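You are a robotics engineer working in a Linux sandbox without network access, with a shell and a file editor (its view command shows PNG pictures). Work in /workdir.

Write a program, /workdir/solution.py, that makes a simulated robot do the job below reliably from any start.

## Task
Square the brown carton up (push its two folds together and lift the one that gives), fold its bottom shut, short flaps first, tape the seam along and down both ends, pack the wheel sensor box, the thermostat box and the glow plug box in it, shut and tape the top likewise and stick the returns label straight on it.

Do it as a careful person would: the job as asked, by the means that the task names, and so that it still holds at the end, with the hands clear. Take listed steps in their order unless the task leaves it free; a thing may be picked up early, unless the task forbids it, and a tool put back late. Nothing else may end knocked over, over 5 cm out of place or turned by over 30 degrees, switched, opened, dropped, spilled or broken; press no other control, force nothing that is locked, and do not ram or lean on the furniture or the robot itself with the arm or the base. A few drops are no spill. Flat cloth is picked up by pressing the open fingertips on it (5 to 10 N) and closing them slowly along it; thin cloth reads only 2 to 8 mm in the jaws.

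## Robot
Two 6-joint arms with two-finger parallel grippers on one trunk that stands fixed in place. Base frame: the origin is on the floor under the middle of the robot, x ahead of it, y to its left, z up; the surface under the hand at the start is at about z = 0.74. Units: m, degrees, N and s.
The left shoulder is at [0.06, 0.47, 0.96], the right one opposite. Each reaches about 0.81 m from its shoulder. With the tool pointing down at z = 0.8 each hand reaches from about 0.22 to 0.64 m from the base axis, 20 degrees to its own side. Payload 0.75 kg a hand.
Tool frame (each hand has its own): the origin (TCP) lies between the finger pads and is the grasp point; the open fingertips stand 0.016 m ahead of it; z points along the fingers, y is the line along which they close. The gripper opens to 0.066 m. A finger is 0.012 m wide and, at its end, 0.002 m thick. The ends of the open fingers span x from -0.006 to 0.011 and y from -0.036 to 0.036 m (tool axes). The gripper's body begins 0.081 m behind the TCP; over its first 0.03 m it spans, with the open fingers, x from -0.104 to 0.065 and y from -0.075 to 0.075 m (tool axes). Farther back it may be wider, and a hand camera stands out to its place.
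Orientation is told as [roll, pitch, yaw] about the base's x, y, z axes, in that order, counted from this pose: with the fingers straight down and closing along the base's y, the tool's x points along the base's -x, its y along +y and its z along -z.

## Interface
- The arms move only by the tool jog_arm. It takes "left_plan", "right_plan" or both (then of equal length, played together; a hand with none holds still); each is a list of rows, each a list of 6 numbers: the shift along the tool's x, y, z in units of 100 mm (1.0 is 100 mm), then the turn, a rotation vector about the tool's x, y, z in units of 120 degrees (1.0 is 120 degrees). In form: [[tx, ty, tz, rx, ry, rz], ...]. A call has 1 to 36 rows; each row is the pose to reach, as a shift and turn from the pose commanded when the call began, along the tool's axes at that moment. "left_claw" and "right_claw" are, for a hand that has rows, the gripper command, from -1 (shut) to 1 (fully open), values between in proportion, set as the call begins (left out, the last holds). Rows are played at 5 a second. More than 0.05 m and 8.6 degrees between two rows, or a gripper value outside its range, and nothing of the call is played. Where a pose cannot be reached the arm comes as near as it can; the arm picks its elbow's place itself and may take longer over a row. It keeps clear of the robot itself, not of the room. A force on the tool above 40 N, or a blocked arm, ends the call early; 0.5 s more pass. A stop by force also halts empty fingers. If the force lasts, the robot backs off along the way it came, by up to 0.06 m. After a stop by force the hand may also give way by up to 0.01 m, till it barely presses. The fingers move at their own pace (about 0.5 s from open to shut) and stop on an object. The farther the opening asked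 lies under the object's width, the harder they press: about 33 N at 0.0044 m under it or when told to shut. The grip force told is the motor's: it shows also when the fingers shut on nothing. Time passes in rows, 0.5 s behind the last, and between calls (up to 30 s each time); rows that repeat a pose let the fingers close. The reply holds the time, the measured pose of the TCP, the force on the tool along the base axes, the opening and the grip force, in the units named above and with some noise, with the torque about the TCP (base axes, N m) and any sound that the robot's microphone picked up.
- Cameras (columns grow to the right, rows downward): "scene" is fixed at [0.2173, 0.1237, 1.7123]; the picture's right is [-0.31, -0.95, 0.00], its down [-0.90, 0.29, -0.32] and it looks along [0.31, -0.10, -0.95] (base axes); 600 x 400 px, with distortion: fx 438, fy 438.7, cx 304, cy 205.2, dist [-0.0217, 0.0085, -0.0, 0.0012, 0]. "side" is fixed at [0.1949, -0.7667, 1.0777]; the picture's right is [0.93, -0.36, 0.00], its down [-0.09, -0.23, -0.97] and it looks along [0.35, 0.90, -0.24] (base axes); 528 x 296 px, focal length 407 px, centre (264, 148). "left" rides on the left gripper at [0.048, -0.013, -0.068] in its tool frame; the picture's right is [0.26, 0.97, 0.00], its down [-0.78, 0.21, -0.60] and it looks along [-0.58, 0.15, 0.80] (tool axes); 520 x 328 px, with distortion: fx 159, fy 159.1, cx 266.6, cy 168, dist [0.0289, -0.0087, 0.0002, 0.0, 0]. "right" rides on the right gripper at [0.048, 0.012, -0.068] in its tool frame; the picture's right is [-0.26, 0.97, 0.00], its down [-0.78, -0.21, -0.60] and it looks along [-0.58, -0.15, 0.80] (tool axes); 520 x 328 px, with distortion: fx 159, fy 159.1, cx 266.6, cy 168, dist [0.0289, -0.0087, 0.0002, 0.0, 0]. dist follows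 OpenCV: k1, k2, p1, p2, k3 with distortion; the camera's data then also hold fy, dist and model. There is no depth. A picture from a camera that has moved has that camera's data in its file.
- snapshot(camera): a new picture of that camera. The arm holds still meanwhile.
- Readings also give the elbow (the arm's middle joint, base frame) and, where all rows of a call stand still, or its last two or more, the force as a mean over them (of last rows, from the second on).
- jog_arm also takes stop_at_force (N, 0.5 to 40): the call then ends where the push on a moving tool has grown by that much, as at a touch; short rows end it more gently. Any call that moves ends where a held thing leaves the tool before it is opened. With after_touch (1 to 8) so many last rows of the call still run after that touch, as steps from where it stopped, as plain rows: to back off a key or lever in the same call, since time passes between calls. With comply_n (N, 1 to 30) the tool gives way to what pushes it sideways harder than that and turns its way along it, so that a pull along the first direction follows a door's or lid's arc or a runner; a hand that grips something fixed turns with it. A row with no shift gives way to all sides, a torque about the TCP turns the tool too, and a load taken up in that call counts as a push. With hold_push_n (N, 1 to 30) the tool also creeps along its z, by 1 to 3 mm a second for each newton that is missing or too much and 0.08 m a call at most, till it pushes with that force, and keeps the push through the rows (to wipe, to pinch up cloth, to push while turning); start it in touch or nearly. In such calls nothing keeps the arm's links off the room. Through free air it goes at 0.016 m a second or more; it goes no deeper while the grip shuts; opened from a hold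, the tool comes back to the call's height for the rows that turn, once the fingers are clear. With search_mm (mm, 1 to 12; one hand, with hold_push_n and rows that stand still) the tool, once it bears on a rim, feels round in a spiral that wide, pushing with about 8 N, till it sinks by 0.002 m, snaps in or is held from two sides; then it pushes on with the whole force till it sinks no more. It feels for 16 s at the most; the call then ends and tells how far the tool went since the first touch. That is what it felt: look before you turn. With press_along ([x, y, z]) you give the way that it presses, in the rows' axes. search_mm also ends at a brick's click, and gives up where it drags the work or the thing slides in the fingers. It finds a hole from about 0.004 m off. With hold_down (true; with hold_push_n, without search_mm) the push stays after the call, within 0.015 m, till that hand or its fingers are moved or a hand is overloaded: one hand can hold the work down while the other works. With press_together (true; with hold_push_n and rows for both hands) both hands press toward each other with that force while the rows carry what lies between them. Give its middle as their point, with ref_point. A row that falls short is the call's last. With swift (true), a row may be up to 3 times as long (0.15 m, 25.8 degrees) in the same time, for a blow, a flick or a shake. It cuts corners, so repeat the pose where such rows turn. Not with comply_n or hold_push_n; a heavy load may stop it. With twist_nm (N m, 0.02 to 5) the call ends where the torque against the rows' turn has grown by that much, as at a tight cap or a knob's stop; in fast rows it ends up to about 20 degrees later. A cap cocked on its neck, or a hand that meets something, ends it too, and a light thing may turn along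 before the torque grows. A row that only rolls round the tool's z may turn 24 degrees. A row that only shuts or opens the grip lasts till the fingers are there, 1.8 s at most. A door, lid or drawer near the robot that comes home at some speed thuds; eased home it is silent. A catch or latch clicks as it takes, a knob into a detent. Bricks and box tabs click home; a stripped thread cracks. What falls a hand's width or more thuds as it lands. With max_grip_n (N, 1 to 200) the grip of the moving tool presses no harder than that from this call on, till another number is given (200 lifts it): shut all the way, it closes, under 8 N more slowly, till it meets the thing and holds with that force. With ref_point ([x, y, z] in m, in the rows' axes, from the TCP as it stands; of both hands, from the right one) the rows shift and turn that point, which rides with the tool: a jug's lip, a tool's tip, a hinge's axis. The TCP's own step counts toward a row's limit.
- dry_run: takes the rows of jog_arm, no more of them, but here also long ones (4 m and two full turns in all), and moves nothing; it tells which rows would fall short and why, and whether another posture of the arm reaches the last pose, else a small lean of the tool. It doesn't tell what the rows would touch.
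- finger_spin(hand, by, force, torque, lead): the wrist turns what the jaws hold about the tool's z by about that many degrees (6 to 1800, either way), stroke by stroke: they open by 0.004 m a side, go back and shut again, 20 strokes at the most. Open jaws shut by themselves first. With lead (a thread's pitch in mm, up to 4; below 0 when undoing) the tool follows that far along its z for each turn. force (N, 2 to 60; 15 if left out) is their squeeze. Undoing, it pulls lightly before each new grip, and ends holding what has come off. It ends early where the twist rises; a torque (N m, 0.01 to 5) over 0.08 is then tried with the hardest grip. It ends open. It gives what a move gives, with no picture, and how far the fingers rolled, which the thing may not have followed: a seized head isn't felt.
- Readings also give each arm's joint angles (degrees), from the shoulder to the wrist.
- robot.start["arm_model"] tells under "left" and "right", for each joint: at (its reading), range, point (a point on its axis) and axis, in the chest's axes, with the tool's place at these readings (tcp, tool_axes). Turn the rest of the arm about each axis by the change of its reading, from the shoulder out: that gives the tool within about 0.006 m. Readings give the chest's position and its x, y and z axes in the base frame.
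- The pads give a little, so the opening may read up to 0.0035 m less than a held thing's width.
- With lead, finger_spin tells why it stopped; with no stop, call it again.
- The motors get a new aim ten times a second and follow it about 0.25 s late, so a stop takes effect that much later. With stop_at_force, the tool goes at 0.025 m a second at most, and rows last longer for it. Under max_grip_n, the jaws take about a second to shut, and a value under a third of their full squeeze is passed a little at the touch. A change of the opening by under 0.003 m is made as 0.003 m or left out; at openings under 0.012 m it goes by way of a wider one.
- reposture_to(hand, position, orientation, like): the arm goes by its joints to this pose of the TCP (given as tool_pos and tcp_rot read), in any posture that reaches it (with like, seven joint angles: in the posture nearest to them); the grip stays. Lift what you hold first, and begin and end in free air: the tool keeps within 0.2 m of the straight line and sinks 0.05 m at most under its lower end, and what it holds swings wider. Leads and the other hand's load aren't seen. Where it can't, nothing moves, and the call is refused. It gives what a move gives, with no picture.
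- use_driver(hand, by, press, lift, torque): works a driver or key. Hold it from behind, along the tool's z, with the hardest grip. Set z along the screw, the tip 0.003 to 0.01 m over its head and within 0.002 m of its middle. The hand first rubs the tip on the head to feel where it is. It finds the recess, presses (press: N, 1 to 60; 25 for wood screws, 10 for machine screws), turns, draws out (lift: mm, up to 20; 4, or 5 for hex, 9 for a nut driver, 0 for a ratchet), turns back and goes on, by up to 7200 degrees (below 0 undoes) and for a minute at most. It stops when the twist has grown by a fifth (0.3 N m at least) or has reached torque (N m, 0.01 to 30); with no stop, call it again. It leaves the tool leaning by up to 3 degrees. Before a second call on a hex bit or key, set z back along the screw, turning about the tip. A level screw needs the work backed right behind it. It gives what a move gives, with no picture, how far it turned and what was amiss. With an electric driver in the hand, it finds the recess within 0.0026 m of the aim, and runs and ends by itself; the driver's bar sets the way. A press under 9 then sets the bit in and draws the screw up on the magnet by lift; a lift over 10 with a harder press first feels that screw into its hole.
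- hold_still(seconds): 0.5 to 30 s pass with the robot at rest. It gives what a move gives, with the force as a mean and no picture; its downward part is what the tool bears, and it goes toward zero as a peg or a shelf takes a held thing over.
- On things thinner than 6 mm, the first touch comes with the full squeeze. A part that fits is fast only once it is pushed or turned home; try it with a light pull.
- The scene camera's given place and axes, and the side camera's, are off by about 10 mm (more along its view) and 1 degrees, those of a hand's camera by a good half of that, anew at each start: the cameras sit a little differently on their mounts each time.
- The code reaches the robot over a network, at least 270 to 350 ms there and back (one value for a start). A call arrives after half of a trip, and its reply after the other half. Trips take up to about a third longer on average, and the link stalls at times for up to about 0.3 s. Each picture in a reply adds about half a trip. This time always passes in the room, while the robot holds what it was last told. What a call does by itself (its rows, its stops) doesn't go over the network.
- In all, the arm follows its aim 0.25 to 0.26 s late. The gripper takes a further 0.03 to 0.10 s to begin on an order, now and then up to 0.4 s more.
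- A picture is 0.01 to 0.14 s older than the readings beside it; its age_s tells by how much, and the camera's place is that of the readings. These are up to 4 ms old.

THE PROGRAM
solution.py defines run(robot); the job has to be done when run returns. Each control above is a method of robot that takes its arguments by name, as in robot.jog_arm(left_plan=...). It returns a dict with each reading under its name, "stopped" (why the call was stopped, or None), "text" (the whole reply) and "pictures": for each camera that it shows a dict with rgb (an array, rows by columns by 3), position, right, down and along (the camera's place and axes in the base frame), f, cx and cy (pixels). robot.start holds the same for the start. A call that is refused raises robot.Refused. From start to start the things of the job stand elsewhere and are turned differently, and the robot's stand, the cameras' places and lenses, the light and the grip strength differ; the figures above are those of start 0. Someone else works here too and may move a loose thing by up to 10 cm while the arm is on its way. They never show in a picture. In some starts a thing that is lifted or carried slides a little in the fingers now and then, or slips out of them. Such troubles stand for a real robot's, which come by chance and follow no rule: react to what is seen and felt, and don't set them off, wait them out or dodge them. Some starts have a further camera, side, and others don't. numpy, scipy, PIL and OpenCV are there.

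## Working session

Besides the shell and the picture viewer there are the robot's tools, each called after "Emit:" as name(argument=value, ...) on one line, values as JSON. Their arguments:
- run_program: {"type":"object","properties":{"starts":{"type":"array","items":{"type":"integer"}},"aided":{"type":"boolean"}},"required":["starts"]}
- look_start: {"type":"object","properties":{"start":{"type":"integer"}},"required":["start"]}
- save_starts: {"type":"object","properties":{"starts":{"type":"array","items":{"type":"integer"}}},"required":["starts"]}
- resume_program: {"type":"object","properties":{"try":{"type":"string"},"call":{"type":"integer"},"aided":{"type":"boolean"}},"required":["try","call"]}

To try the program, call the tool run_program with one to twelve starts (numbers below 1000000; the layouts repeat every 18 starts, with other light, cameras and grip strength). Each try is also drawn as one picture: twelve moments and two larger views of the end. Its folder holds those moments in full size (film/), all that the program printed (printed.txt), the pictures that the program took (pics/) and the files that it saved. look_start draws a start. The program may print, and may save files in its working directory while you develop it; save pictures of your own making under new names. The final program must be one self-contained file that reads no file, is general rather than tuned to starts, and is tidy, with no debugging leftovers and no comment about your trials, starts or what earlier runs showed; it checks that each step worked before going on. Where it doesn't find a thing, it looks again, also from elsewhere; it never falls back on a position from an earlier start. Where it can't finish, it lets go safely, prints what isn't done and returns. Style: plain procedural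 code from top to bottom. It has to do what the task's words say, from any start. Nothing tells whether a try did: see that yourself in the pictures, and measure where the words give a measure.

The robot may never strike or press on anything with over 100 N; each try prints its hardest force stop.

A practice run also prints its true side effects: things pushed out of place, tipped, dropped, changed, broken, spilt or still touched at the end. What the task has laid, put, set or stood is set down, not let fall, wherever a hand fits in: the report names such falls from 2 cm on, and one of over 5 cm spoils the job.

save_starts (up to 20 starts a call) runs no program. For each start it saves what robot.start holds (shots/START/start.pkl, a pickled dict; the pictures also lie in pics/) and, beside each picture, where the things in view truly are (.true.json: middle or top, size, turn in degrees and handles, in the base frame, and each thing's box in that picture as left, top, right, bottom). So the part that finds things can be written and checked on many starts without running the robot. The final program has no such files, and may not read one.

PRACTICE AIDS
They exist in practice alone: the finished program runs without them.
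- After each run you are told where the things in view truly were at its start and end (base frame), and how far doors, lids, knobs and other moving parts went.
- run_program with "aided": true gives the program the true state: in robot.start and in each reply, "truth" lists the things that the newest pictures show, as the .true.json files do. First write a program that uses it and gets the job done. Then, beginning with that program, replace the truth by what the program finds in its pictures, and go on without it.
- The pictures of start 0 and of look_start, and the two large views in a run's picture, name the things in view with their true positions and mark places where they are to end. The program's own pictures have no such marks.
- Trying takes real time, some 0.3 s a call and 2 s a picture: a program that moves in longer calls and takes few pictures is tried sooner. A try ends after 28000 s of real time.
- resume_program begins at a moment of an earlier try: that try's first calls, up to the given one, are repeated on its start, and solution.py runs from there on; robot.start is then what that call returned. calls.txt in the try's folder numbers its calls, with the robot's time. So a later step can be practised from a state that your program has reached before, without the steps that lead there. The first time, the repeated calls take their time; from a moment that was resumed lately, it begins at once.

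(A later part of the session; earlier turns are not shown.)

```bash
cd /workdir && cat src/2_arm.py; cat dev/r.py; cat dev/h.py; cat dev/stub.sh
```

```text
# ---------------------------------------------------------------- the arms

LINKS = np.array([[0, 0, 0], [0.05955, 0, 0.3], [0, 0, 0.3], [0, 0, 0], [0, 0, 0], [0, 0, 0.1997]])
ROWS = 36
LOW = vec(-175, -104, 2, -175, -105, -175)
HIGH = vec(175, 70, 160, 175, 126, 175)
LEVERS = vec(1.5, 1.5, 1.2, 0.8, 1, 0.8)
# Balls (x, y, z, radius) in tool axes that cover the hand's body and one shut finger.
BODY = np.array([[-0.08, 0, -0.112, 0.033], [-0.045, 0, -0.12, 0.028], [0.048, 0, -0.08, 0.026],
                 [0, 0.033, -0.108, 0.03], [0, -0.033, -0.108, 0.03], [0, 0, -0.148, 0.042],
                 [0, 0, -0.197, 0.036]])
FINGER = np.array([[0, 0.002, 0.01, 0.005], [0.003, 0.005, -0.01, 0.009],
                   [0.008, 0.01, -0.035, 0.015], [0.008, 0.019, -0.066, 0.025]])

arm = {hand: SimpleNamespace(
    q=None,                  # the joint readings that the last move was meant to give
    aim=None,                # the joint angles of the commanded pose
    lag=np.zeros(6),         # on which side of its friction each joint rests, -1 to 1
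    fix=np.zeros(12),        # offsets of the joints, and shift (mm) and turn of the camera
    weight=0.0,              # of what is held, N
    held=np.zeros((0, 4)),   # balls that cover what is held, the first at its middle
) for hand in SIDE}
link = SimpleNamespace(robot=None, now={}, heard="")
TRUNK = Block(vec(0, 0, 0.5), vec(0.178, 0.7, 0.338))
FIXTURES = {"bench": Block(vec(0.7, 0, BENCH - 0.1), vec(0.53, 1, 0.1)),
            "rack": Block(vec(0, 0.9, 1), vec(0.5, 0.3, 1))}


def call(control, **arguments):
    reply = getattr(link.robot, control)(**arguments)
    link.now.update(reply)
    link.heard += "".join(line for line in reply["text"].splitlines() if line.startswith("heard"))
    return reply


def shoulder(hand):
    return vec(0.06, 0.47 * SIDE[hand], 0.96)


def chain(hand, q):
    """The joints' points and the TCP, the joints' axes, and the tool's axes, for one or many postures."""
    roll = -SIDE[hand] * Z
    points, axes, frame = [shoulder(hand) + 0 * q[..., :3]], [], np.eye(3)
    for i, axis in enumerate((roll, Y, Y, roll, Y, roll)):
        frame = frame @ spin(axis, q[..., i])
        axes.append(frame @ axis)
        points.append(points[-1] + frame @ LINKS[i])
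    return points, axes, frame


def tool(hand, q):
    points, _, frame = chain(hand, q)
    return points[-1], frame


def postures(hand, pose):
    """The two postures that give a tool pose, or none."""
    wrist = pose[0] - pose[1] @ LINKS[5] - shoulder(hand)
    span, upper, fore = norm(wrist), norm(LINKS[1]), norm(LINKS[2])
    if span >= upper + fore:
        return []
    crook = np.degrees(np.arctan2(LINKS[1, 0], LINKS[1, 2]))
    elbow = np.degrees(np.arccos((span**2 - upper**2 - fore**2) / (2 * upper * fore))) + crook
    lean = np.degrees(np.arccos(wrist[2] / span)
                      - np.arccos((span**2 + upper**2 - fore**2) / (2 * upper * span))) - crook
    m = (spin(Z, heading(wrist)) @ spin(Y, lean + elbow)).T @ pose[1]
    a, b, c = heading(m[:, 2]), np.degrees(np.arccos(min(m[2, 2], 1))), heading(m[2] * [-1, 1, 0])
    s = -SIDE[hand]
    return [vec(s * heading(wrist), lean, elbow, s * wrap(a + k), b * cos(k), s * wrap(c + k)) for k in (0, 180)]


def posture_near(hand, pose, q):
    found = [q + wrap(other - q) for other in postures(hand, pose)]
    if not found:
        raise Trouble(f"a pose is out of the {hand} hand's reach")
    return min(found, key=lambda other: abs(other - q).sum())


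def read_pose(hand):
    angles = link.now[hand + "_tcp_rot"]
    return vec(*link.now[hand + "_tool_pos"]), Rotation.from_euler("xyz", angles, degrees=True).as_matrix() @ DOWN


def read_joints(hand):
    """The joint readings, refined by the finer reading of the tool's pose."""
    coarse = np.delete(link.now[hand + "_joint angles"], 2)
    return posture_near(hand, read_pose(hand), coarse) if postures(hand, read_pose(hand)) else coarse


def opening(hand):
    return link.now[hand + "_opening"]


def actual(hand):
    """Where the tool is."""
    return tool(hand, read_joints(hand) + arm[hand].fix[:6])


def meant_joints(hand):
    return arm[hand].q + arm[hand].fix[:6]


def meant(hand, shift=0):
    """Where the tool was last sent, or a pose shifted from there."""
    position, axes = tool(hand, meant_joints(hand))
    return position + shift, axes


def gravity(hand, q):
    """The torque that the weights of an arm and its load put on each joint."""
    points, axes, frame = chain(hand, q)
    weights = [(1, 7.8, (points[1] + points[2]) / 2), (2, 7.8, (points[2] + points[3]) / 2),
               (4, 9.8, points[4] + frame[:, 2] * 0.08)]
    weights += [(5, arm[hand].weight, points[6] + frame @ ball[:3]) for ball in arm[hand].held[:1]]
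    return vec(*[sum(weight * np.cross(axes[j], middle - points[j])[2]
                     for last, weight, middle in weights if j <= last) for j in range(6)])


def aim_for(hand, q, lag):
    """The joint angles to aim at so that the soft joints, with their sag and friction, come to read q."""
    torque = gravity(hand, q)
    sag = torque * vec(0, 0.18, 0.08, 0.5, 0.35, 0.5)
    friction = vec(0.19, 0.54, 0.14, 0.2, 0.25, 0.2) + abs(torque) * vec(0, 0.075, 0.075, 0.1, 0.15, 0)
    return q + sag + lag * friction


def settle(hand):
    """Take the readings of a hand that hangs free as the start of its next move."""
    arm[hand].q = read_joints(hand)
    arm[hand].aim = aim_for(hand, arm[hand].q, arm[hand].lag)


def rows_between(hand, aim, end):
    """How many rows a step takes. A heavily loaded shoulder stalls unless it lifts slowly."""
    a, b = tool(hand, aim), tool(hand, end)
    fastest = np.interp(abs(gravity(hand, aim)[1]), (10.5, 11.7, 12.5), (9, 2, 0.35))
    return 1 + int(max(norm(b[0] - a[0]) / 0.047, norm(turn_between(a[1], b[1])) / 8.2,
                       abs(aim - end).max() / 12, (aim - end)[1] / fastest))


def follow(paths, **options):
    """Play lists of postures, one for each hand, as rows."""
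    rows = {hand: [(arm[hand].q, arm[hand].lag, arm[hand].aim)] for hand in paths}
    for step in zip(*paths.values()):
        ends = {}
        for hand, q in zip(paths, step):
            q = q - arm[hand].fix[:6]
            before, lag, aim = rows[hand][-1]
            lag = np.clip(lag + (q - before) / 0.08, -1, 1)
            ends[hand] = q, lag, aim, aim_for(hand, q, lag)
        parts = max(rows_between(hand, *ends[hand][2:]) for hand in paths)
        for hand, (q, lag, aim, end) in ends.items():
            rows[hand] += [(q, lag, between) for between in np.linspace(aim, end, parts + 1)[1:]]
    for first in range(1, max(map(len, rows.values())), ROWS):
        for hand in paths:
            origin, frame = tool(hand, arm[hand].aim)
            poses = [tool(hand, aim) for _, _, aim in rows[hand][first:first + ROWS]]
            options[hand + "_plan"] = [np.r_[(position - origin) @ frame * 10, turn_between(frame, axes) / 120].tolist()
                                       for position, axes in poses]
        reply = call("jog_arm", **options)
        if reply["stopped"] or "out of reach" in reply["text"]:
            for hand in paths:
                arm[hand].lag = -np.tanh(gravity(hand, read_joints(hand)))
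                settle(hand)
            reason = reply["stopped"] or "a move fell short"
            raise (Bump if "force" in reason or "blocked" in reason else Trouble)(reason)
        for hand in paths:
            arm[hand].q, arm[hand].lag, arm[hand].aim = rows[hand][first:first + ROWS][-1]


def swing(hand, path):
    """Follow postures with one arm. Rows cannot take the wrist through straight, so there it goes by its joints."""
    path = [q for q in path[:-1] if abs(q - arm[hand].fix[:6])[4] > 4] + [path[-1]]
    for side, part in groupby(path, key=lambda q: q[4] > arm[hand].fix[4]):
        part = list(part)
        if side != (arm[hand].q[4] > 0):
            q = part[0] - arm[hand].fix[:6]
            aim = aim_for(hand, q, arm[hand].lag)
            position, axes = tool(hand, aim)
            call("reposture_to", hand=hand, position=position.tolist(), like=np.insert(q, 2, 0).tolist(),
                 orientation=Rotation.from_matrix(axes @ DOWN).as_euler("xyz", degrees=True).tolist())
            arm[hand].q, arm[hand].aim = q, aim
        follow({hand: part})


def claw(width):
    return float(np.clip(width / 0.033 - 1, -1, 1))


def move(ways, step=0.02, turn=6, pause=0, free=False, jaws=None, **options):
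    """Take one hand or both along straight lines through a pose or a list of poses.

    With free, the hands are known to end in free air. jaws is the opening to set.
    """
    paths = {hand: [meant_joints(hand)] for hand in ways}
    for stage in zip(*[way if isinstance(way, list) else [way] for way in ways.values()]):
        legs = {hand: (tool(hand, paths[hand][-1]), pose) for hand, pose in zip(ways, stage)}
        count = 1 + int(max(max(norm(b[0] - a[0]) / step, norm(turn_between(a[1], b[1])) / turn)
                            for a, b in legs.values()))
        for (hand, (a, b)), k in product(legs.items(), range(count)):
            paths[hand].append(posture_near(hand, blend(a, b, (k + 1) / count), paths[hand][-1]))
    if jaws is not None:
        options.update({hand + "_claw": claw(jaws) for hand in ways})
    follow({hand: path[1:] + path[-1:] * pause for hand, path in paths.items()}, **options)
    if free:
        for hand in ways:
            settle(hand)


def balls(hand, q, jaws=None):
    """Middles and radii of balls that cover the forearm, the hand and its load, for many postures."""
    finger = FINGER + vec(0, (opening(hand) if jaws is None else jaws) / 2, 0, 0)
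    local = np.vstack([BODY, finger, finger * [1, -1, 1, 1], arm[hand].held])
    points, _, frames = chain(hand, q)
    forearm = np.stack([points[3] + (points[2] - points[3]) * k / 6 for k in range(1, 7)], axis=1)
    middles = points[6][:, None] + np.einsum("nij,kj->nki", frames, local[:, :3])
    return np.concatenate([middles, forearm], axis=1), np.r_[local[:, 3], [0.032] * 6]


def place(name, joints=None):
    """The pose of a thing; of a held one, with its arm at these joint readings or else where it was sent."""
    pose, hand = pose_of(things[name].state), things[name].holder
    if hand is None:
        return pose
    return compose(tool(hand, (joints[hand] if joints else arm[hand].q) + arm[hand].fix[:6]), pose)


def blocks(name, joints=None):
    """The blocks of a thing or fixture in the base frame."""
    if name in FIXTURES:
        return [FIXTURES[name]]
    position, axes = place(name, joints)
    return [block._replace(middle=position + axes @ block.middle, axes=axes @ block.axes)
            for block in things[name].shape(things[name].state)]


def blocks_around(name, joints=None):
    return [block for other in things if other != name for block in blocks(other, joints)]


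def distance(points, block):
    beyond = abs((points - block.middle) @ block.axes) - block.half
    return norm(np.maximum(beyond, 0), axis=-1) + np.minimum(beyond.max(axis=-1), 0)


def gaps(hand, q, jaws=None, ignore=()):
    """For many postures, the gap to each block around and to the robot, which judges its trunk by the readings."""
    middles, radii = balls(hand, q, jaws)
    around = [*FIXTURES, *[name for name in things if not things[name].holder]]
    found = [distance(middles, block) for name in around if name not in ignore for block in blocks(name)]
    found.append(distance(balls(hand, q - arm[hand].fix[:6], jaws)[0], TRUNK))
    found.append(norm(middles - shoulder(hand) + Z * 0.04, axis=2) - 0.11)
    for other in SIDE:
        if other != hand and other not in ignore:
            theirs, sizes = balls(other, meant_joints(other)[None])
            found.append((norm(middles[:, :, None] - theirs, axis=3) - sizes).min(axis=2) - 0.012)
    return (np.array(found) - radii).min(axis=2).T


def postures_along(hand, poses, start):
    path = [start]
    for pose in poses:
        path.append(posture_near(hand, pose, path[-1]))
    return np.array(path[1:])


def best_posture(hand, poses, jaws=None, ignore=()):
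    """The posture from which a hand best gets through some poses, and the room it has (below 0: none)."""
    dense = poses[:1] + [blend(a, b, k / 3) for a, b in zip(poses, poses[1:]) for k in (1, 2, 3)]
    found = [(None, -np.inf)]
    if all(postures(hand, pose) for pose in dense):
        for start in sorted(postures(hand, poses[0]), key=lambda q: norm(q - arm[hand].q)):
            path = postures_along(hand, dense, start)
            read = path - arm[hand].fix[:6]
            spare = min((read - LOW).min() - 4, (HIGH - read).min() - 4, read[:, 2].min() - 22,
                        (read[:, 4] * np.sign(start[4])).min() - 5, (path[:, 4] * np.sign(start[4])).min() - 5)
            if spare > 0:
                found.append((start, min(0.012, spare / 400, gaps(hand, path, jaws, ignore).min())))
    return max(found, key=lambda pair: pair[1])


def room(hand, poses, jaws=None, touching=("carton",)):
    """How much room a hand has along some poses, apart from what it is meant to touch."""
    return best_posture(hand, poses, jaws, ("bench", *touching, *SIDE))[1]


def roomiest(hand, ways, jaws=None, touching=("carton",)):
    """The first of some ways that leaves a hand enough room, or else the best of them."""
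    return max(ways, key=lambda way: min(room(hand, way, jaws, touching), 0.008))


def between_postures(a, b, step):
    """Postures from a to b. Where the wrist passes through straight, it alone moves."""
    stops = [a, b]
    if a[4] * b[4] < 0:
        straight = a + (b - a) * a[4] / (a[4] - b[4])
        stops[1:1] = [straight + np.eye(6)[4] * np.clip(end[4], -8, 8) for end in (a, b)]
    return np.vstack([np.linspace(a, b, 2 + int(norm((b - a) * LEVERS) / step))[1:]
                      for a, b in zip(stops, stops[1:])])


def route(hand, start, end):
    """Postures through which an arm gets from start to end clear of everything: two trees grow till they meet."""
    least = np.minimum(0.02, gaps(hand, np.array([start, end])).min(axis=0) - 0.002)

    def clear(a, b):
        return (gaps(hand, between_postures(a, b, 2.5)) > least).all()

    def nearest(tree, q):
        return min(tree, key=lambda branch: norm((branch[-1] - q) * LEVERS))

    def cut_corners(path):
        path = np.vstack([path[0], *[np.linspace(a, b, 6)[1:] for a, b in zip(path, path[1:])]])
        kept = [0]
        while kept[-1] < len(path) - 1:
            ahead = (k for k in range(len(path) - 1, kept[-1], -1) if clear(path[kept[-1]], path[k]))
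            kept.append(next((k for k in ahead if abs(path[k][4]) > 12 or k == len(path) - 1), kept[-1] // 5 * 5 + 5))
        return path[kept]

    if clear(start, end):
        return [start, end]
    dice, trees, found = np.random.default_rng(int(link.now["time_s"])), ([[start]], [[end]]), []
    for count in range(2400):
        own, other = trees[count % 2], trees[1 - count % 2]
< truncated lines 325-335 >
..., axis=1).sum())
    raise Trouble(f"the {hand} arm finds no clear way")


def withdraw(hand):
    """Take a hand that is close to something straight away from it."""
    position, axes = meant(hand)
    now = gaps(hand, meant_joints(hand)[None])[0]
    if now.min() > 0.015:
        return
    found = []
    for direction in (Z, -axes[:, 2], Z - axes[:, 2], *(spin(Z, np.arange(0, 360, 45)) @ vec(1, 0, 0.5))):
        way = [(position + unit(direction) * far, axes) for far in (0.005, 0.01, 0.02, 0.035, 0.05)]
        if postures(hand, way[-1]):
            path = postures_along(hand, way, meant_joints(hand))
            after = gaps(hand, path)
            worse = np.minimum(after - np.minimum(now, 0.005), 0).min()
            found.append((((path > LOW + 3) & (path < HIGH - 3)).all(), after[-1].min() + 5 * worse, way[-1]))
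    move({hand: max(found, key=lambda option: option[:2])[2]}, step=0.008, free=True)


def travel(hand, end):
    """Bring an arm through free air to a posture, more slowly with a load."""
    if abs(meant_joints(hand) - end).max() > 10:
        withdraw(hand)
    stops = route(hand, meant_joints(hand), end)
    swing(hand, np.vstack([between_postures(a, b, 45 / (5 + arm[hand].weight)) for a, b in zip(stops, stops[1:])]))
    settle(hand)
    if abs(meant_joints(hand) - end).max() > 45:
        raise Trouble(f"the {hand} arm took another posture")


def set_jaws(hands, width, pause=3, **options):
    """Move the jaws alone, a second time if the jolt of their touch ends the call."""
    try:
        move({hand: meant(hand) for hand in hands}, jaws=width, pause=pause, **options)
    except Bump:
        move({hand: meant(hand) for hand in hands}, jaws=width, pause=pause, **options)


def grip(hands, force, least, most):
    """Shut the jaws, and open them again unless they stop on something of the expected width."""
    before = min(map(opening, hands))
    with suppress(Trouble):
        set_jaws(hands, 0, pause=9, max_grip_n=force)
        if all(least <= opening(hand) <= most for hand in hands):
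            return
    set_jaws(hands, before)
    raise Trouble("the jaws get no proper grip")


def begin_way(hand, poses, jaws=None, touching=("carton",)):
    """Bring a hand to the first of some poses, in a posture that serves for them all."""
    end, space = best_posture(hand, poses, jaws, ("bench", *touching, *SIDE))
    if space < -0.004:
        raise Trouble(f"the {hand} hand has no room or reach for its work")
    if jaws is not None and abs(jaws - opening(hand)) > 0.003:
        withdraw(hand)
        set_jaws([hand], jaws, pause=2, max_grip_n=200)
    travel(hand, end)


def rest(hand):
    """Park a hand beside its shoulder, out of the scene camera's view of the bench."""
    pose = vec(0.24, 0.47 * SIDE[hand], 1.0), pointing(0, 85)
    if not alike(meant(hand), pose):
        begin_way(hand, [pose])


def hold(hand, name, weight):
    """Note that a thing now rides with a hand."""
    state = things[name].state
    things[name].home, things[name].holder, arm[hand].weight = things[name].home or pose_of(state), hand, weight
    set_pose(state, compose(inverse(actual(hand)), pose_of(state)))
    position, axes = pose_of(state)
    cover = []
    for block in things[name].shape(state):
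        radius, longest = np.median(block.half), block.half.argmax()
        ends = np.linspace(-1, 1, 1 + 2 * int(block.half.max() / radius / 1.3)) * (block.half.max() - 0.8 * radius)
        cover += [np.r_[position + axes @ (block.middle + block.axes[:, longest] * end), radius * 1.1]
                  for end in sorted(ends * (len(ends) > 1), key=abs)]
    arm[hand].held = np.array(cover)


def unhold(name):
    """Note that a thing no longer rides with its hand."""
    hand = things[name].holder
    set_pose(things[name].state, place(name))
    things[name].holder, arm[hand].weight, arm[hand].held = None, 0.0, np.zeros((0, 4))
"""run harness: logs to log.txt, saves snapshots and checkpoints, compares estimates with the truth"""
exec(open('/workdir/dev/h.py').read())
import builtins
D.trace=();D.cams=('left','right');D.names=['carton'];D.log=None;D.save=True;D.step=0;D.tag=0
def print(*a,**k):
    if D.mock: return builtins.print(*a,**k)
    if D.log is None: D.log=open('log.txt','w')
    builtins.print(f'[{D.n}]',*a,file=D.log,flush=True)
    if str(a[0]).startswith(('Trouble','Not done','The ')): builtins.print(f'[{D.n}]',*[str(x)[:130] for x in a])
def note(r):
    for t in r.get('truth') or []: D.truth[t['name']]=t
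    if 'truth' in r: D.seen=[t['name'] for t in r['truth']]
def stack(tb=None): return '>'.join(f'{f.name}:{f.lineno}' for f in (traceback.extract_tb(tb) if tb else traceback.extract_stack()) if '/src/' in f.filename and f.name not in('call','follow','move','attempt','work_through','run','snapshot','begin_way'))
class Proxy:
    def __getattr__(s,name):
        if name in('start','Refused'): return getattr(D.robot,name)
        def f(**k):
            r=getattr(D.robot,name)(**k);D.n+=1
            if D.mock: return r
            if name=='snapshot':
                note(r);D.last=r.get('truth') or []
                if D.save:
                    c=k['camera'];p=r['pictures'][c];cv2.imwrite(f's{D.n:03d}_{c}.png',p['rgb'][:,:,::-1]);link.now.update(r)
                    pickle.dump(dict(dump(),pic={k:v for k,v in p.items() if k!='rgb'},truth=r.get('truth')),open(f's{D.n:03d}_{c}.pkl','wb'))
            else:
                extra=[l[:330] for l in r['text'].split('\n') if not l.startswith(('time_s','left_','right_','chest','left joints','right joints','stops so far'))]
                pickle.dump((D.n,name,stack(),k,{a:b for a,b in r.items() if a not in('pictures','truth')}),open('calls.pkl','ab'))
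                print('  .',stack(),*[f"{h[0]}F={fmt(r[h+'_contact_force'],1)} o={r[h+'_opening']*1000:.1f}" for h in SIDE if h+'_plan' in k],*extra)
                if any(t in stack() for t in D.trace):
                    T=[];link.now.update(r)
                    for c in D.cams: s.snapshot(camera=c);T+=D.last
                    print('     true',*[error_of(n,T).split('|')[-1] for n in D.names],*[f'{h[0]}tip={fmt(actual(h)[0]+actual(h)[1][:,2]*.016)}' for h in SIDE])
            return r
        return f
def error_of(name,truth):
    s=things[name].state
    if name=='carton':
        t=true_state(truth,s);return fs(s)+' | true '+fs(t)
    T={t['name']:t for t in truth};p,R=place(name)
    t=T.get({'label':'returns label','gun':'red tape gun'}.get(name,name))
    if name=='gun': p=p+R@GUNC
    return f"{fmt(p)} {heading(R[:,0]):.0f}"+(f" | true-est {fmt(V(*t['centre'])-p)} yaw {wrap(t['yaw']-heading(R[:,0]),90):.0f} tilt {t['tilt']}" if t else '')
GUNC=V(.1402,.05,0)
_snapshot,_locate,_attempt,_lih,_scan,_best=snapshot,locate,attempt,look_in_hand,scan_flaps,best_posture
def snapshot(camera,*a):
    v=_snapshot(camera,*a);v.truth=getattr(D,'last',[]);return v
def locate(views,name,*a):
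    t=time.process_time();ok=_locate(views,name,*a)
    if ok or 'keep_track' not in stack(): print('look',name,''.join(v.camera[0] for v in views),f'{agreement(views,name):.2f}' if ok else 'FAIL',error_of(name,sum((v.truth for v in views),[])),f'{time.process_time()-t:.0f}s')
    return ok
def scan_flaps(views,flaps):
    _scan(views,flaps);print('scan',error_of('carton',sum((v.truth for v in views),[])))
def look_in_hand(name,*a):
    s=things[name].state.copy();_lih(name,*a);d=things[name].state-s;print('in hand',name,fmt(d[:3]),fmt(d[3:6],1),error_of(name,D.truth.values()).split('|')[-1])
_share,_inside=tape_share,look_inside
def tape_share(views,a,b,facing):
    r=_share(views,a,b,facing);D.shares=getattr(D,'shares',[])[-2:]+[r]
    if facing[2] and len(views)>1: print('tape',D.shares)
    return r
def look_inside(names):
    _inside(names)
    if not D.mock:
        m,a=level_frame(true_state(D.truth.values(),things['carton'].state))
        print('inside',*[fmt(in_carton(n).mean(0)[:2])+'/'+(fmt((D.truth[n]['centre']-m)@a-Z*in_carton(n).mean(0)) if n in D.truth else '') for n in names],fmt(middle_gap()) if len(names)>1 else '')
def best_posture(hand,poses,*a,**k):
    r=_best(hand,poses,*a,**k)
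    if r[1]<-.004 and sys._getframe(1).f_code.co_name=='begin_way': print('NO POSTURE',hand,r[1]);why(hand,poses)
    return r
def cp(name):
    if not D.mock: pickle.dump(dump(),open(f'cp_{name}.pkl','wb'));print(f'== cp {name} t={link.now["time_s"]:.0f}')
def attempt(title,action):
    titles=[t for t,_ in STEPS]
    if title in titles and D.step!=titles.index(title): D.step=titles.index(title);cp(D.step)
    def traced():
        try: action()
        except Trouble as e:
            print('raised at',stack(e.__traceback__))
            if not D.mock:
                T=[];cp(f't{D.n}')
                for c in ['scene',*SIDE]+['side']*('side' in D.robot.start.get('pictures',{})): link.robot.snapshot(camera=c);T+=D.last
                if 'carton' in things: print('state',error_of('carton',T))
            raise
    return _attempt(title,traced)
def begin(robot,run=None,name=None):
    D.robot=robot;link.robot=Proxy()
    if run: restore(pickle.load(open(glob.glob(f'/workdir/runs/{run}*/cp_{name}.pkl')[0],'rb')))
    else:
        link.now.update(robot.start);note(robot.start)
        for h in SIDE: settle(h)
def go(robot,run=None,first=0,last=None,tries=4):
    global TRIES
    TRIES=tries;begin(robot,run,first);D.step=first
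    work_through(STEPS[first:last])
    if last: cp(last)
def at(robot,f):
    """take up the state saved with a snapshot"""
    D.robot=robot;link.robot=Proxy();restore(pickle.load(open(glob.glob(f'/workdir/runs/{f}_*.pkl')[0],'rb')));D.truth={}
def retry(robot,run,name,first,last=None):
    """go on after a trouble"""
    begin(robot,run,name);D.step=first;attempt('backing off',back_off)
    for job.failures in (1,2,3):
        if attempt(*STEPS[first]): return work_through(STEPS[first+1:last or first+1])
        attempt('backing off',back_off)
"""dev harness: executes src/*.py in this namespace, adds truth helpers"""
import glob,pickle,os,sys,copy,traceback,time
for _f in sorted(glob.glob('/workdir/src/*.py')): exec(compile(open(_f).read(),_f,'exec'))
np.set_printoptions(precision=4,suppress=True,linewidth=200)
V=vec
D=SimpleNamespace(n=0,truth={},seen=[],mock=False,robot=None)
def fmt(v,k=1000): return '('+','.join(f'{x*k:.0f}' for x in v)+')'
def dump():
    return dict(tints={c:(np.median(t,0),len(t)) for c,t in tints.items()},n=D.n,truth=D.truth,seen=D.seen,now={k:v for k,v in link.now.items() if k not in('pictures','truth')},arm=arm,scene_fix=scene_fix,
        things={k:{**vars(t),'shape':None} for k,t in things.items()},job=globals().get('job'))
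def restore(st):
    D.n=st['n'];link.now.update(st['now']);D.truth=st['truth'];D.seen=st['seen'];arm.update(st['arm']);scene_fix[:]=st['scene_fix'];things.clear()
    for k,t in st['things'].items(): things[k]=SimpleNamespace(**{'home':getattr(st.get('job'),'gun_home',None) if k=='gun' else None,**t,'shape':SHAPES[k]})
    for h in SIDE:
        if isinstance(arm[h].aim,tuple): arm[h].aim=posture_near(h,arm[h].aim,arm[h].q)
    for c in tints:
        m,n=st.get('tints',{}).get(c,(BROWN,1));tints[c]=[m]*min(n,2000)
    if st.get('job'): vars(job).update(vars(st['job']))
class Still:
    def __init__(s,pic): s.pic=pic
    def snapshot(s,camera): return dict(pictures={camera:s.pic},text='')
def load(f,state=False,shrink=1):
    """a saved snapshot as a view"""
    d=pickle.load(open(f[:-4]+'.pkl','rb'));keep=link.robot
    if state: restore(d)
    link.now.update(d.get('now') or d['r']);pic={**d['pic'],'rgb':cv2.imread(f[:-4]+'.png')[:,:,::-1]}
    link.robot=Still(pic);v=snapshot(f[:-4].split('_')[-1],shrink);link.robot=keep;v.rgb=cv2.resize(pic['rgb'],v.lab.shape[1::-1],interpolation=cv2.INTER_AREA);v.name=f[-14:-4];v.truth=d['truth'];return v
def draw(v,names=None,sc=1,crop=None):
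    im=cv2.resize((v.rgb[:,:,::-1]+(1-v.free[...,None])*V(40,0,0)).clip(0,255).astype(np.uint8),None,fx=sc,fy=sc,interpolation=cv2.INTER_CUBIC);P=[]
    for n in names or things:
        m=match(v,n,2)
        for p,b in zip((m.pixels+.5)*sc-.5,m.belief): P.append(p);cv2.circle(im,(int(p[0]*8),int(p[1]*8)),6,(0,255,0) if b>.5 else (255,0,255),-1,cv2.LINE_AA,3)
    if crop:
        c=(np.min(P,0)+np.max(P,0))/2 if P else V(*im.shape[1::-1])/2;im=cv2.getRectSubPix(im,crop,tuple(c.round()+.5))
    cv2.putText(im,v.name,(3,12),0,.4,(0,255,255),1);return im
def sheet(ims,cols=3,out='/workdir/v/a.png'):
    h=max(i.shape[0] for i in ims);w=max(i.shape[1] for i in ims);M=np.zeros((-(-len(ims)//cols)*h,cols*w,3),np.uint8)
    for k,i in enumerate(ims): M[k//cols*h:k//cols*h+i.shape[0],k%cols*w:k%cols*w+i.shape[1]]=i
    cv2.imwrite(out,M)
def why(hand,poses,all=False):
    q=None;L=[]
    for i,p in enumerate(poses):
        ps=postures(hand,p)
        if not ps: L.append((-1,i,'out of reach',fmt(p[0]),round(norm(p[0]-p[1]@LINKS[5]-shoulder(hand)),3)));continue
        q=ps[0] if q is None else posture_near(hand,p,q)
        N=gapnames();g=gaps(hand,q[None])[0]+[n.startswith(('carton','bench','other')) for n in N]
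        L.append((min(g.min(),min((q-LOW).min()-4,(HIGH-q).min()-4,q[2]-22,abs(q[4])-5)/100),i,fmt(p[0]),fmt(q,1),N[g.argmin()],round(g.min(),3)))
    for l in L if all else [min(L)]: print('  ',*l[1:])
def gapnames(): return [n+str(i) for n in [*FIXTURES,*[n for n in things if not things[n].holder]] for i,b in enumerate(blocks(n))]+['trunk','base','other']
def true_state(truth,like):
    """carton state from a truth list (nan where unseen)"""
    T={t['name']:t for t in truth};s=np.full(15,np.nan)
    W=[n for n in T if n.endswith(' wall')];F=[n for n in T if 'flap' in n and('front' in n or 'back' in n)]
    for i,(e,f) in enumerate(product(('bottom','top'),('left','right','back','front'))): s[7+i]=T.get(f'brown carton {f} {e} flap',{}).get('now',np.nan)
    if W: s[6]=a=T[W[0]]['now'] if 'back' not in W[0] else 180-T[W[0]]['now']
    if W and F:
        u=-unit(V(*T[W[0]]['axis']));n=F[0];d=unit(V(*T[n]['axis']))*(1 if ('front' in n)==('bottom' in n) else -1)
        e=unit(np.cross(u,d));d=np.cross(e,u);C=[V(*T[n]['centre'])+k*(e*(.0018+.085*sin(a))-d*.085*cos(a)) for n,k in(('brown carton',1),('brown carton back wall',-1)) if n in T]
        C+=[V(*T[n]['centre'])-k*(d*(.12+.0018*sin(a))+e*.0018*cos(a)) for n,k in(('brown carton left wall',1),('brown carton right wall',-1)) if n in T]
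        s[:3]=np.mean(C,0);s[5]=heading(d)-90;s[3]=np.degrees(np.arcsin(d[2]));l=u@spin(Z,s[5]);s[4]=np.degrees(np.arctan2(l[0],l[2]))
        s[4:6]=like[4:6]+wrap(s[4:6]-like[4:6])
    return s
def fs(s): return (fmt(s[:3])+' '+' '.join(f'{x+.01:.0f}' for x in s[3:7])+' '+' '.join('/'.join(f'{x+.01:.0f}' for x in s[k]) for k in FLAPS.values())).replace('nan','?').replace('-0','0')
#!/bin/bash
# stub.sh 'body of run'
printf "exec(open('/workdir/dev/r.py').read())\ndef run(robot):\n    global TRIES\n    %s\n" "$1" > /workdir/solution.py
```

```bash
cd /workdir && dev/stub.sh 'go(robot,last=5,tries=2)' && cat dev/lg.sh dev/cl.py dev/et.py
```

```text
#!/bin/bash
# lg.sh RUN_startN FROM TO [all]: compact log between two calls
for f in /workdir/runs/$1*/log.txt; do echo "# $f" | sed 's/.workdir.runs.//'; awk -v a=${2:-0} -v b=${3:-9999} '{n=substr($1,2)+0; if(n>=a&&n<=b)print}' $f | grep -E "${4:-^\[[0-9]+\] [a-zA-Z=]|^\[[0-9]+\]    [0-9 ]|heard|stopped}" | grep -v "Not done\|rip$" | sed 's/ 0\/0\/0\/0//g; s/ [?0]\/[?0]\/[?0]\/[?0]//g; s/ [?90]*\/[?90]*\/[?90]*\/[?90]*\( \|$\)/\1/g; s/  */ /g; s/ | true (?,?,?) ? ? ? ?/ |/; s/ [0-9]s$//; s/look //; s/ box//' | cut -c1-190; done
"""cl.py RUN from to: joint readings and tool positions per call"""
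import sys,pickle,glob,numpy as np
f=open(glob.glob(f'/workdir/runs/{sys.argv[1]}*/calls.pkl')[0],'rb')
g=lambda v,k=1:'('+','.join(f'{x*k:.0f}' for x in v)+')'
while f.peek(1):
    n,name,st,k,r=pickle.load(f)
    if int(sys.argv[2])<=n<=int(sys.argv[3]):
        print(n,st[-25:],*[f"{h[0]} q={g(np.delete(r[h+'_joint angles'],2))} p={g(r[h+'_tool_pos'],1000)} F={g(r[h+'_contact_force'])} M={g(r[h+'_moment'],10)} o={r[h+'_opening']*1000:.0f}" for h in('left','right') if len(sys.argv)>4 or h+'_plan' in k or k.get('hand')==h])
"""et.py RUNS : readings at the presses on both end walls"""
import sys,glob,pickle,numpy as np
def calls(d):
    f=open(d+'/calls.pkl','rb')
    try:
        while 1: yield pickle.load(f)
    except EOFError: pass
ax=np.array([np.cos(np.radians(38.5)),np.sin(np.radians(38.5)),0]);ay=np.array([-ax[1],ax[0],0])
for run in sys.argv[1:]:
  for d in sorted(glob.glob(f'/workdir/runs/{run}*')):
    out=''
    for n,name,st,k,r in calls(d):
        if 'start_tape' in st or 'end_tape' in st:
            h=''.join(l for l in r['text'].splitlines() if l.startswith('heard'))
            tag=('R' if 'rip' in h else '')+('S' if 'snap' in h else '')+('!' if r['stopped'] else '')
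            if not out: out=f"{d[-3:]} [{n}] g={r['right_finger_force']:.0f}"
            if 'end_tape' in st and '||' not in out: out+=' ||'
            out+=f" {np.dot(r['right_moment'],ax):+.2f}/{r['right_opening']*1000:.1f}{tag}"
        elif 'put_gun_back' in st and out: print(out);out=''
```

Emit:
run_program(starts=[509], aided=true)

```text
start 509: the program ran to its end; ended at 826 s after 322 calls; force stops 0; side effects: none; picture: runs/132_start509/film.png
truly, at the start (base frame, m): brown carton middle [0.48, 0.065, 0.742], turned -90.0 degrees; wheel sensor box middle [0.377, 0.348, 0.758], turned -92.0 degrees; brown carton inside top [0.435, 0.065, 0.828], turned -90.0 degrees; thermostat box middle [0.494, 0.237, 0.76], turned -141.0 degrees; glow plug box middle [0.607, 0.357, 0.754], turned -140.0 degrees; returns label middle [0.405, -0.33, 0.815], turned -90.0 degrees; brown carton back bottom flap middle [0.386, -0.105, 0.752], turned to 0.0 degrees (shut 90.0, open 0.0); brown carton front bottom flap middle [0.386, 0.065, 0.742], turned to 0.0 degrees (shut 90.0, open 0.0); brown carton right bottom flap middle [0.39, -0.14, 0.745], turned to -0.0 degrees (shut 90.0, open 0.0); brown carton left bottom flap middle [0.39, 0.1, 0.749], turned to 0.0 degrees (shut 90.0, open 0.0); brown carton back wall middle [0.48, -0.105, 0.752], turned to 178.0 degrees (shut 90.0, open 0.0); brown carton left wall middle [0.48, 0.1, 0.749], turned to 2.0 degrees (shut 90.0, open 0.0); brown carton left top flap middle [0.57, 0.1, 0.749], turned to 0.0 degrees (shut 90.0, open 0.0); brown carton front top flap middle [0.574, 0.065, 0.742], turned to 0.0 degrees (shut 90.0, open 0.0); brown carton back top flap middle [0.574, -0.105,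 0.752], turned to 0.0 degrees (shut 90.0, open 0.0); label feeder middle [0.431, -0.33, 0.777], turned -90.0 degrees
truly, at the end (base frame, m): brown carton middle [0.385, -0.125, 0.876], turned -38.0 degrees; wheel sensor box middle [0.377, 0.348, 0.758], turned -92.0 degrees; brown carton inside top [0.439, -0.057, 0.921], turned -38.0 degrees; thermostat box middle [0.502, 0.302, 0.76], turned -179.0 degrees; glow plug box middle [0.607, 0.357, 0.754], turned -140.0 degrees; returns label middle [0.405, -0.33, 0.815], turned -90.0 degrees; label feeder middle [0.431, -0.33, 0.777], turned -90.0 degrees; brown carton front bottom flap middle [0.412, -0.091, 0.927], turned to 90.2 degrees (shut 90.0, open 0.0); brown carton front top flap middle [0.386, -0.125, 0.783], turned to 0.3 degrees (shut 90.0, open 0.0)
truly, parts that move: brown carton back bottom flap turns from 90 (shut) to 0 (open) degrees: 0 at the start, 0 to 90.3 on the way, 90.2 at the end; brown carton front bottom flap turns from 90 (shut) to 0 (open) degrees: 0 at the start, -0.2 to 90.3 on the way, 90.2 at the end; brown carton right bottom flap turns from 90 (shut) to 0 (open) degrees: -0 at the start, -2.5 to 146.2 on the way, 89.9 at the end; brown carton left bottom flap turns from 90 (shut) to 0 (open) degrees: 0 at the start, -0.8 to 153 on the way, 93.1 at the end; brown carton back wall turns from 90 (shut) to 0 (open) degrees: 178 at the start, 45.9 to 178 on the way, 92.2 at the end; brown carton left wall turns from 90 (shut) to 0 (open) degrees: 2 at the start, 2 to 134.1 on the way, 87.8 at the end; brown carton left top flap turns from 90 (shut) to 0 (open) degrees: 0 at the start, 0 to 0 on the way, -0 at the end; brown carton front top flap turns from 90 (shut) to 0 (open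) degrees: 0 at the start, 0 to 14.2 on the way, 0.3 at the end
[210] Trouble while shutting and taping the bottom: the tape does not lie all along the seam and down both ends.
[318] Trouble while shutting and taping the bottom: the tape does not lie all along the seam and down both ends.
[322] Not done: shutting and taping the bottom
```

```bash
cd /workdir && python3 dev/et.py 132; dev/lg.sh 132 140 322 | cut -c1-150 | head -90; python3 dev/cl.py 132 166 192
```

```text
509 [161] g=33 +0.03/21.8 -0.74/23.8R || +0.34/21.8 +0.34/21.8 +0.85/23.8 +0.50/23.8 +0.25/23.8 +0.36/23.8 +0.70/24.4 +0.65/24.4 +0.25/24.4 +0.38/24.4 +0.64/24.4 +0.59/24.4 +0.33/24.4S +0.25/22.4 +0.20/21.8
509 [266] g=33 +0.01/21.8 -0.82/23.4R || +0.37/21.8 +0.55/21.8 +0.73/23.1 +0.52/23.1 +0.21/23.4 +0.35/23.4 +0.70/23.4 +0.61/23.4 +0.29/23.4 +0.32/23.4 +0.48/23.1 +0.64/23.4 +0.36/23.4 +0.98/23.4 +0.93/23.8 +0.99/23.8S +0.23/21.8 +0.14/21.8
# 132_start509/log.txt
[144] carton slr 0.72 (419,-63,877) 0 180 40 88 1/1/0/0 | true (411,-66,875) 0 179 39 88 93/90/90/90 0/?/-3/14
[148] gun rs 0.80 (635,-400,769) 83 | true-est (-10,-4,0) yaw -1 tilt 0
[157] carton sl 0.75 (418,-63,877) 0 180 40 87 1/1/0/0 | true (412,-66,875) 0 179 39 88 93/90/90/90 0/?/-1/?
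[160] in hand gun (4,0,-4) (0,0,-0) true-est (-4,-4,-1) yaw 9 tilt 89
[166] in hand gun (5,0,-2) (0,-1,360) true-est (-3,-3,1) yaw -32 tilt 91
[174] in hand gun (-7,-0,21) (-0,8,0) true-est (-6,-7,-2) yaw -24 tilt 89
[187] . seal:287>draw_tape:234>end_tape:208>guide_roller:170 rF=(-0,1,-10) o=24.4 heard: snap
[199] gun rs 0.81 (633,-405,769) 83 | true-est (-9,-3,0) yaw -1 tilt 0
[206] carton slr 0.82 (440,-60,877) 0 180 48 88 2/0/2/0 | true (432,-62,876) 0 180 48 88 93/90/90/90 0/0/?/1
[206] tape [np.float64(0.0), np.float64(1.0), np.float64(1.0)]
[206] raised at seal:290
[206] == cp t206 t=547
[210] state (440,-60,877) 0 180 48 88 2/0/2/0 | true (432,-62,876) 0 180 48 88 93/90/90/90 0/0/?/1
[210] Trouble while shutting and taping the bottom: the tape does not lie all along the seam and down both ends.
[215] gun s 0.86 (635,-405,769) 83
[216] carton s 0.80 (439,-59,877) 0 180 48 88 2/0/1/0 | ?/?/?/1
[222] carton slr 0.80 (442,-62,877) 0 180 48 87 1/0/2/-1 | true (432,-62,876) 0 180 48 88 93/90/90/90 0/0/-1/?
[222] tape [np.float64(0.0), np.float64(1.0), np.float64(1.0)]
[228] carton slr 0.84 (440,-59,877) 0 180 48 88 2/0/2/0 | true (432,-62,876) 0 180 48 88 93/90/90/90
[232] carton slr 0.80 (428,-54,877) 0 180 41 88 2/0/2/0 | true (420,-57,876) 0 180 41 88 93/90/90/90
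[241] carton slr 0.77 (429,-55,877) 0 180 42 87 2/0/2/0 | true (420,-57,876) 0 180 41 88 93/90/90/90 0/0/0/1
[247] carton slr 0.76 (429,-56,877) 0 180 42 86 2/0/2/0 | true (420,-58,876) 0 180 41 88 93/90/90/90 0/0/?/1
[253] gun rs 0.81 (633,-404,769) 83 | true-est (-9,-4,0) yaw -1 tilt 0
[262] carton sl 0.80 (429,-56,877) 0 180 41 86 2/0/2/-1 | true (421,-58,876) 0 180 41 88 93/90/90/90 0/?/0/1
[265] in hand gun (4,0,-5) (0,0,-1) true-est (-4,-4,-0) yaw 6 tilt 89
[271] in hand gun (4,0,-2) (0,-1,360) true-est (-3,-4,1) yaw -24 tilt 91
[279] in hand gun (-7,-0,24) (-0,8,0) true-est (-8,-9,-3) yaw -24 tilt 90
[295] . seal:287>draw_tape:234>end_tape:212>guide_roller:170 rF=(-4,14,-6) o=23.8 heard: snap
[307] gun rs 0.81 (631,-408,769) 83 | true-est (-9,-4,0) yaw -0 tilt 0
[314] carton slr 0.84 (450,-57,877) 0 180 52 87 2/0/3/1 | true (442,-59,876) 0 180 52 88 93/90/90/90
[314] tape [np.float64(0.0), np.float64(1.0), np.float64(1.0)]
[314] raised at seal:290
[314] == cp t314 t=806
[318] state (450,-57,877) 0 180 52 87 2/0/3/1 | true (442,-59,876) 0 180 52 88 93/90/90/90
[318] Trouble while shutting and taping the bottom: the tape does not lie all along the seam and down both ends.
[320] == cp 13 t=817
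[322] == cp 5 t=826
167 tape:226>guide_roller:170 r q=(50,4,113,13,-30,-26) p=(427,-66,1127) F=(-3,-7,4) M=(-3,2,1) o=22
168 seal:287>draw_tape:228 l q=(59,20,91,-12,31,12) p=(370,0,960) F=(0,0,-5) M=(-1,-1,-0) o=48
169 seal:287>draw_tape:229 l q=(37,38,62,41,74,-89) p=(426,32,962) F=(-9,6,-2) M=(-1,-1,1) o=0
170 seal:287>draw_tape:230 l q=(37,39,64,44,72,-92) p=(427,32,942) F=(3,2,16) M=(2,2,-2) o=0
171 tape:231>guide_roller:170 r q=(73,14,100,50,-39,-59) p=(320,57,1125) F=(-2,-6,-3) M=(4,2,-1) o=22
172 tape:232>guide_roller:170 r q=(78,18,93,60,-41,-77) p=(296,86,1129) F=(-1,-10,-5) M=(1,1,2) o=22
175 tape:198>guide_roller:170 r q=(89,36,77,71,-50,-124) p=(216,166,1045) F=(0,-11,-3) M=(2,2,2) o=22
176 tape:201>guide_roller:170 r q=(89,37,78,70,-51,-123) p=(216,165,1036) F=(1,2,0) M=(2,3,1) o=22
177 tape:204>guide_roller:170 r q=(89,39,81,64,-52,-124) p=(217,161,1004) F=(-3,5,-0) M=(5,7,1) o=24
178 tape:205>guide_roller:170 r q=(88,37,82,65,-50,-121) p=(225,156,1011) F=(-2,13,-8) M=(5,2,-2) o=24
179 tape:208>guide_roller:170 r q=(89,37,77,71,-50,-123) p=(214,168,1039) F=(-0,-0,-9) M=(3,1,0) o=24
180 tape:201>guide_roller:170 r q=(90,36,82,65,-48,-119) p=(200,165,1020) F=(-0,13,-8) M=(4,1,-2) o=24
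181 tape:204>guide_roller:170 r q=(89,38,85,59,-52,-126) p=(202,158,997) F=(-4,6,-0) M=(4,6,0) o=24
182 tape:205>guide_roller:170 r q=(88,34,88,60,-49,-120) p=(214,149,1012) F=(-2,13,-8) M=(6,2,-1) o=24
183 tape:208>guide_roller:170 r q=(89,34,83,66,-48,-118) p=(205,160,1032) F=(1,-1,-9) M=(3,1,1) o=24
184 tape:201>guide_roller:170 r q=(90,35,87,59,-49,-116) p=(188,158,1005) F=(-1,1,-2) M=(3,2,-2) o=24
185 tape:204>guide_roller:170 r q=(90,37,90,52,-51,-126) p=(187,155,988) F=(-3,5,-0) M=(3,6,0) o=24
186 tape:205>guide_roller:170 r q=(88,32,92,54,-47,-119) p=(203,144,1010) F=(-2,12,-8) M=(6,2,-1) o=24
187 tape:208>guide_roller:170 r q=(89,32,88,60,-45,-112) p=(193,154,1022) F=(-0,1,-10) M=(4,1,-1) o=24
188 tape:213>guide_roller:170 r q=(76,12,92,76,-24,-102) p=(278,87,1153) F=(2,11,-3) M=(2,2,-2) o=22
189 tape:213>guide_roller:170 r q=(52,1,102,-8,-3,-12) p=(398,-34,1157) F=(6,8,-3) M=(1,2,0) o=22
190 seal:287>draw_tape:235 l q=(37,38,60,41,76,-88) p=(429,34,970) F=(0,1,-5) M=(-1,-1,1) o=0
191 :119>travel:361>swing:183 r q=(13,4,124,-6,-21,-34) p=(556,-350,1016) F=(1,1,0) M=(2,2,-0) o=22
192 ut_gun_back:120>swing:183 r q=(13,18,128,-5,-41,-38) p=(553,-345,922) F=(1,1,7) M=(-3,1,-0) o=22
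```

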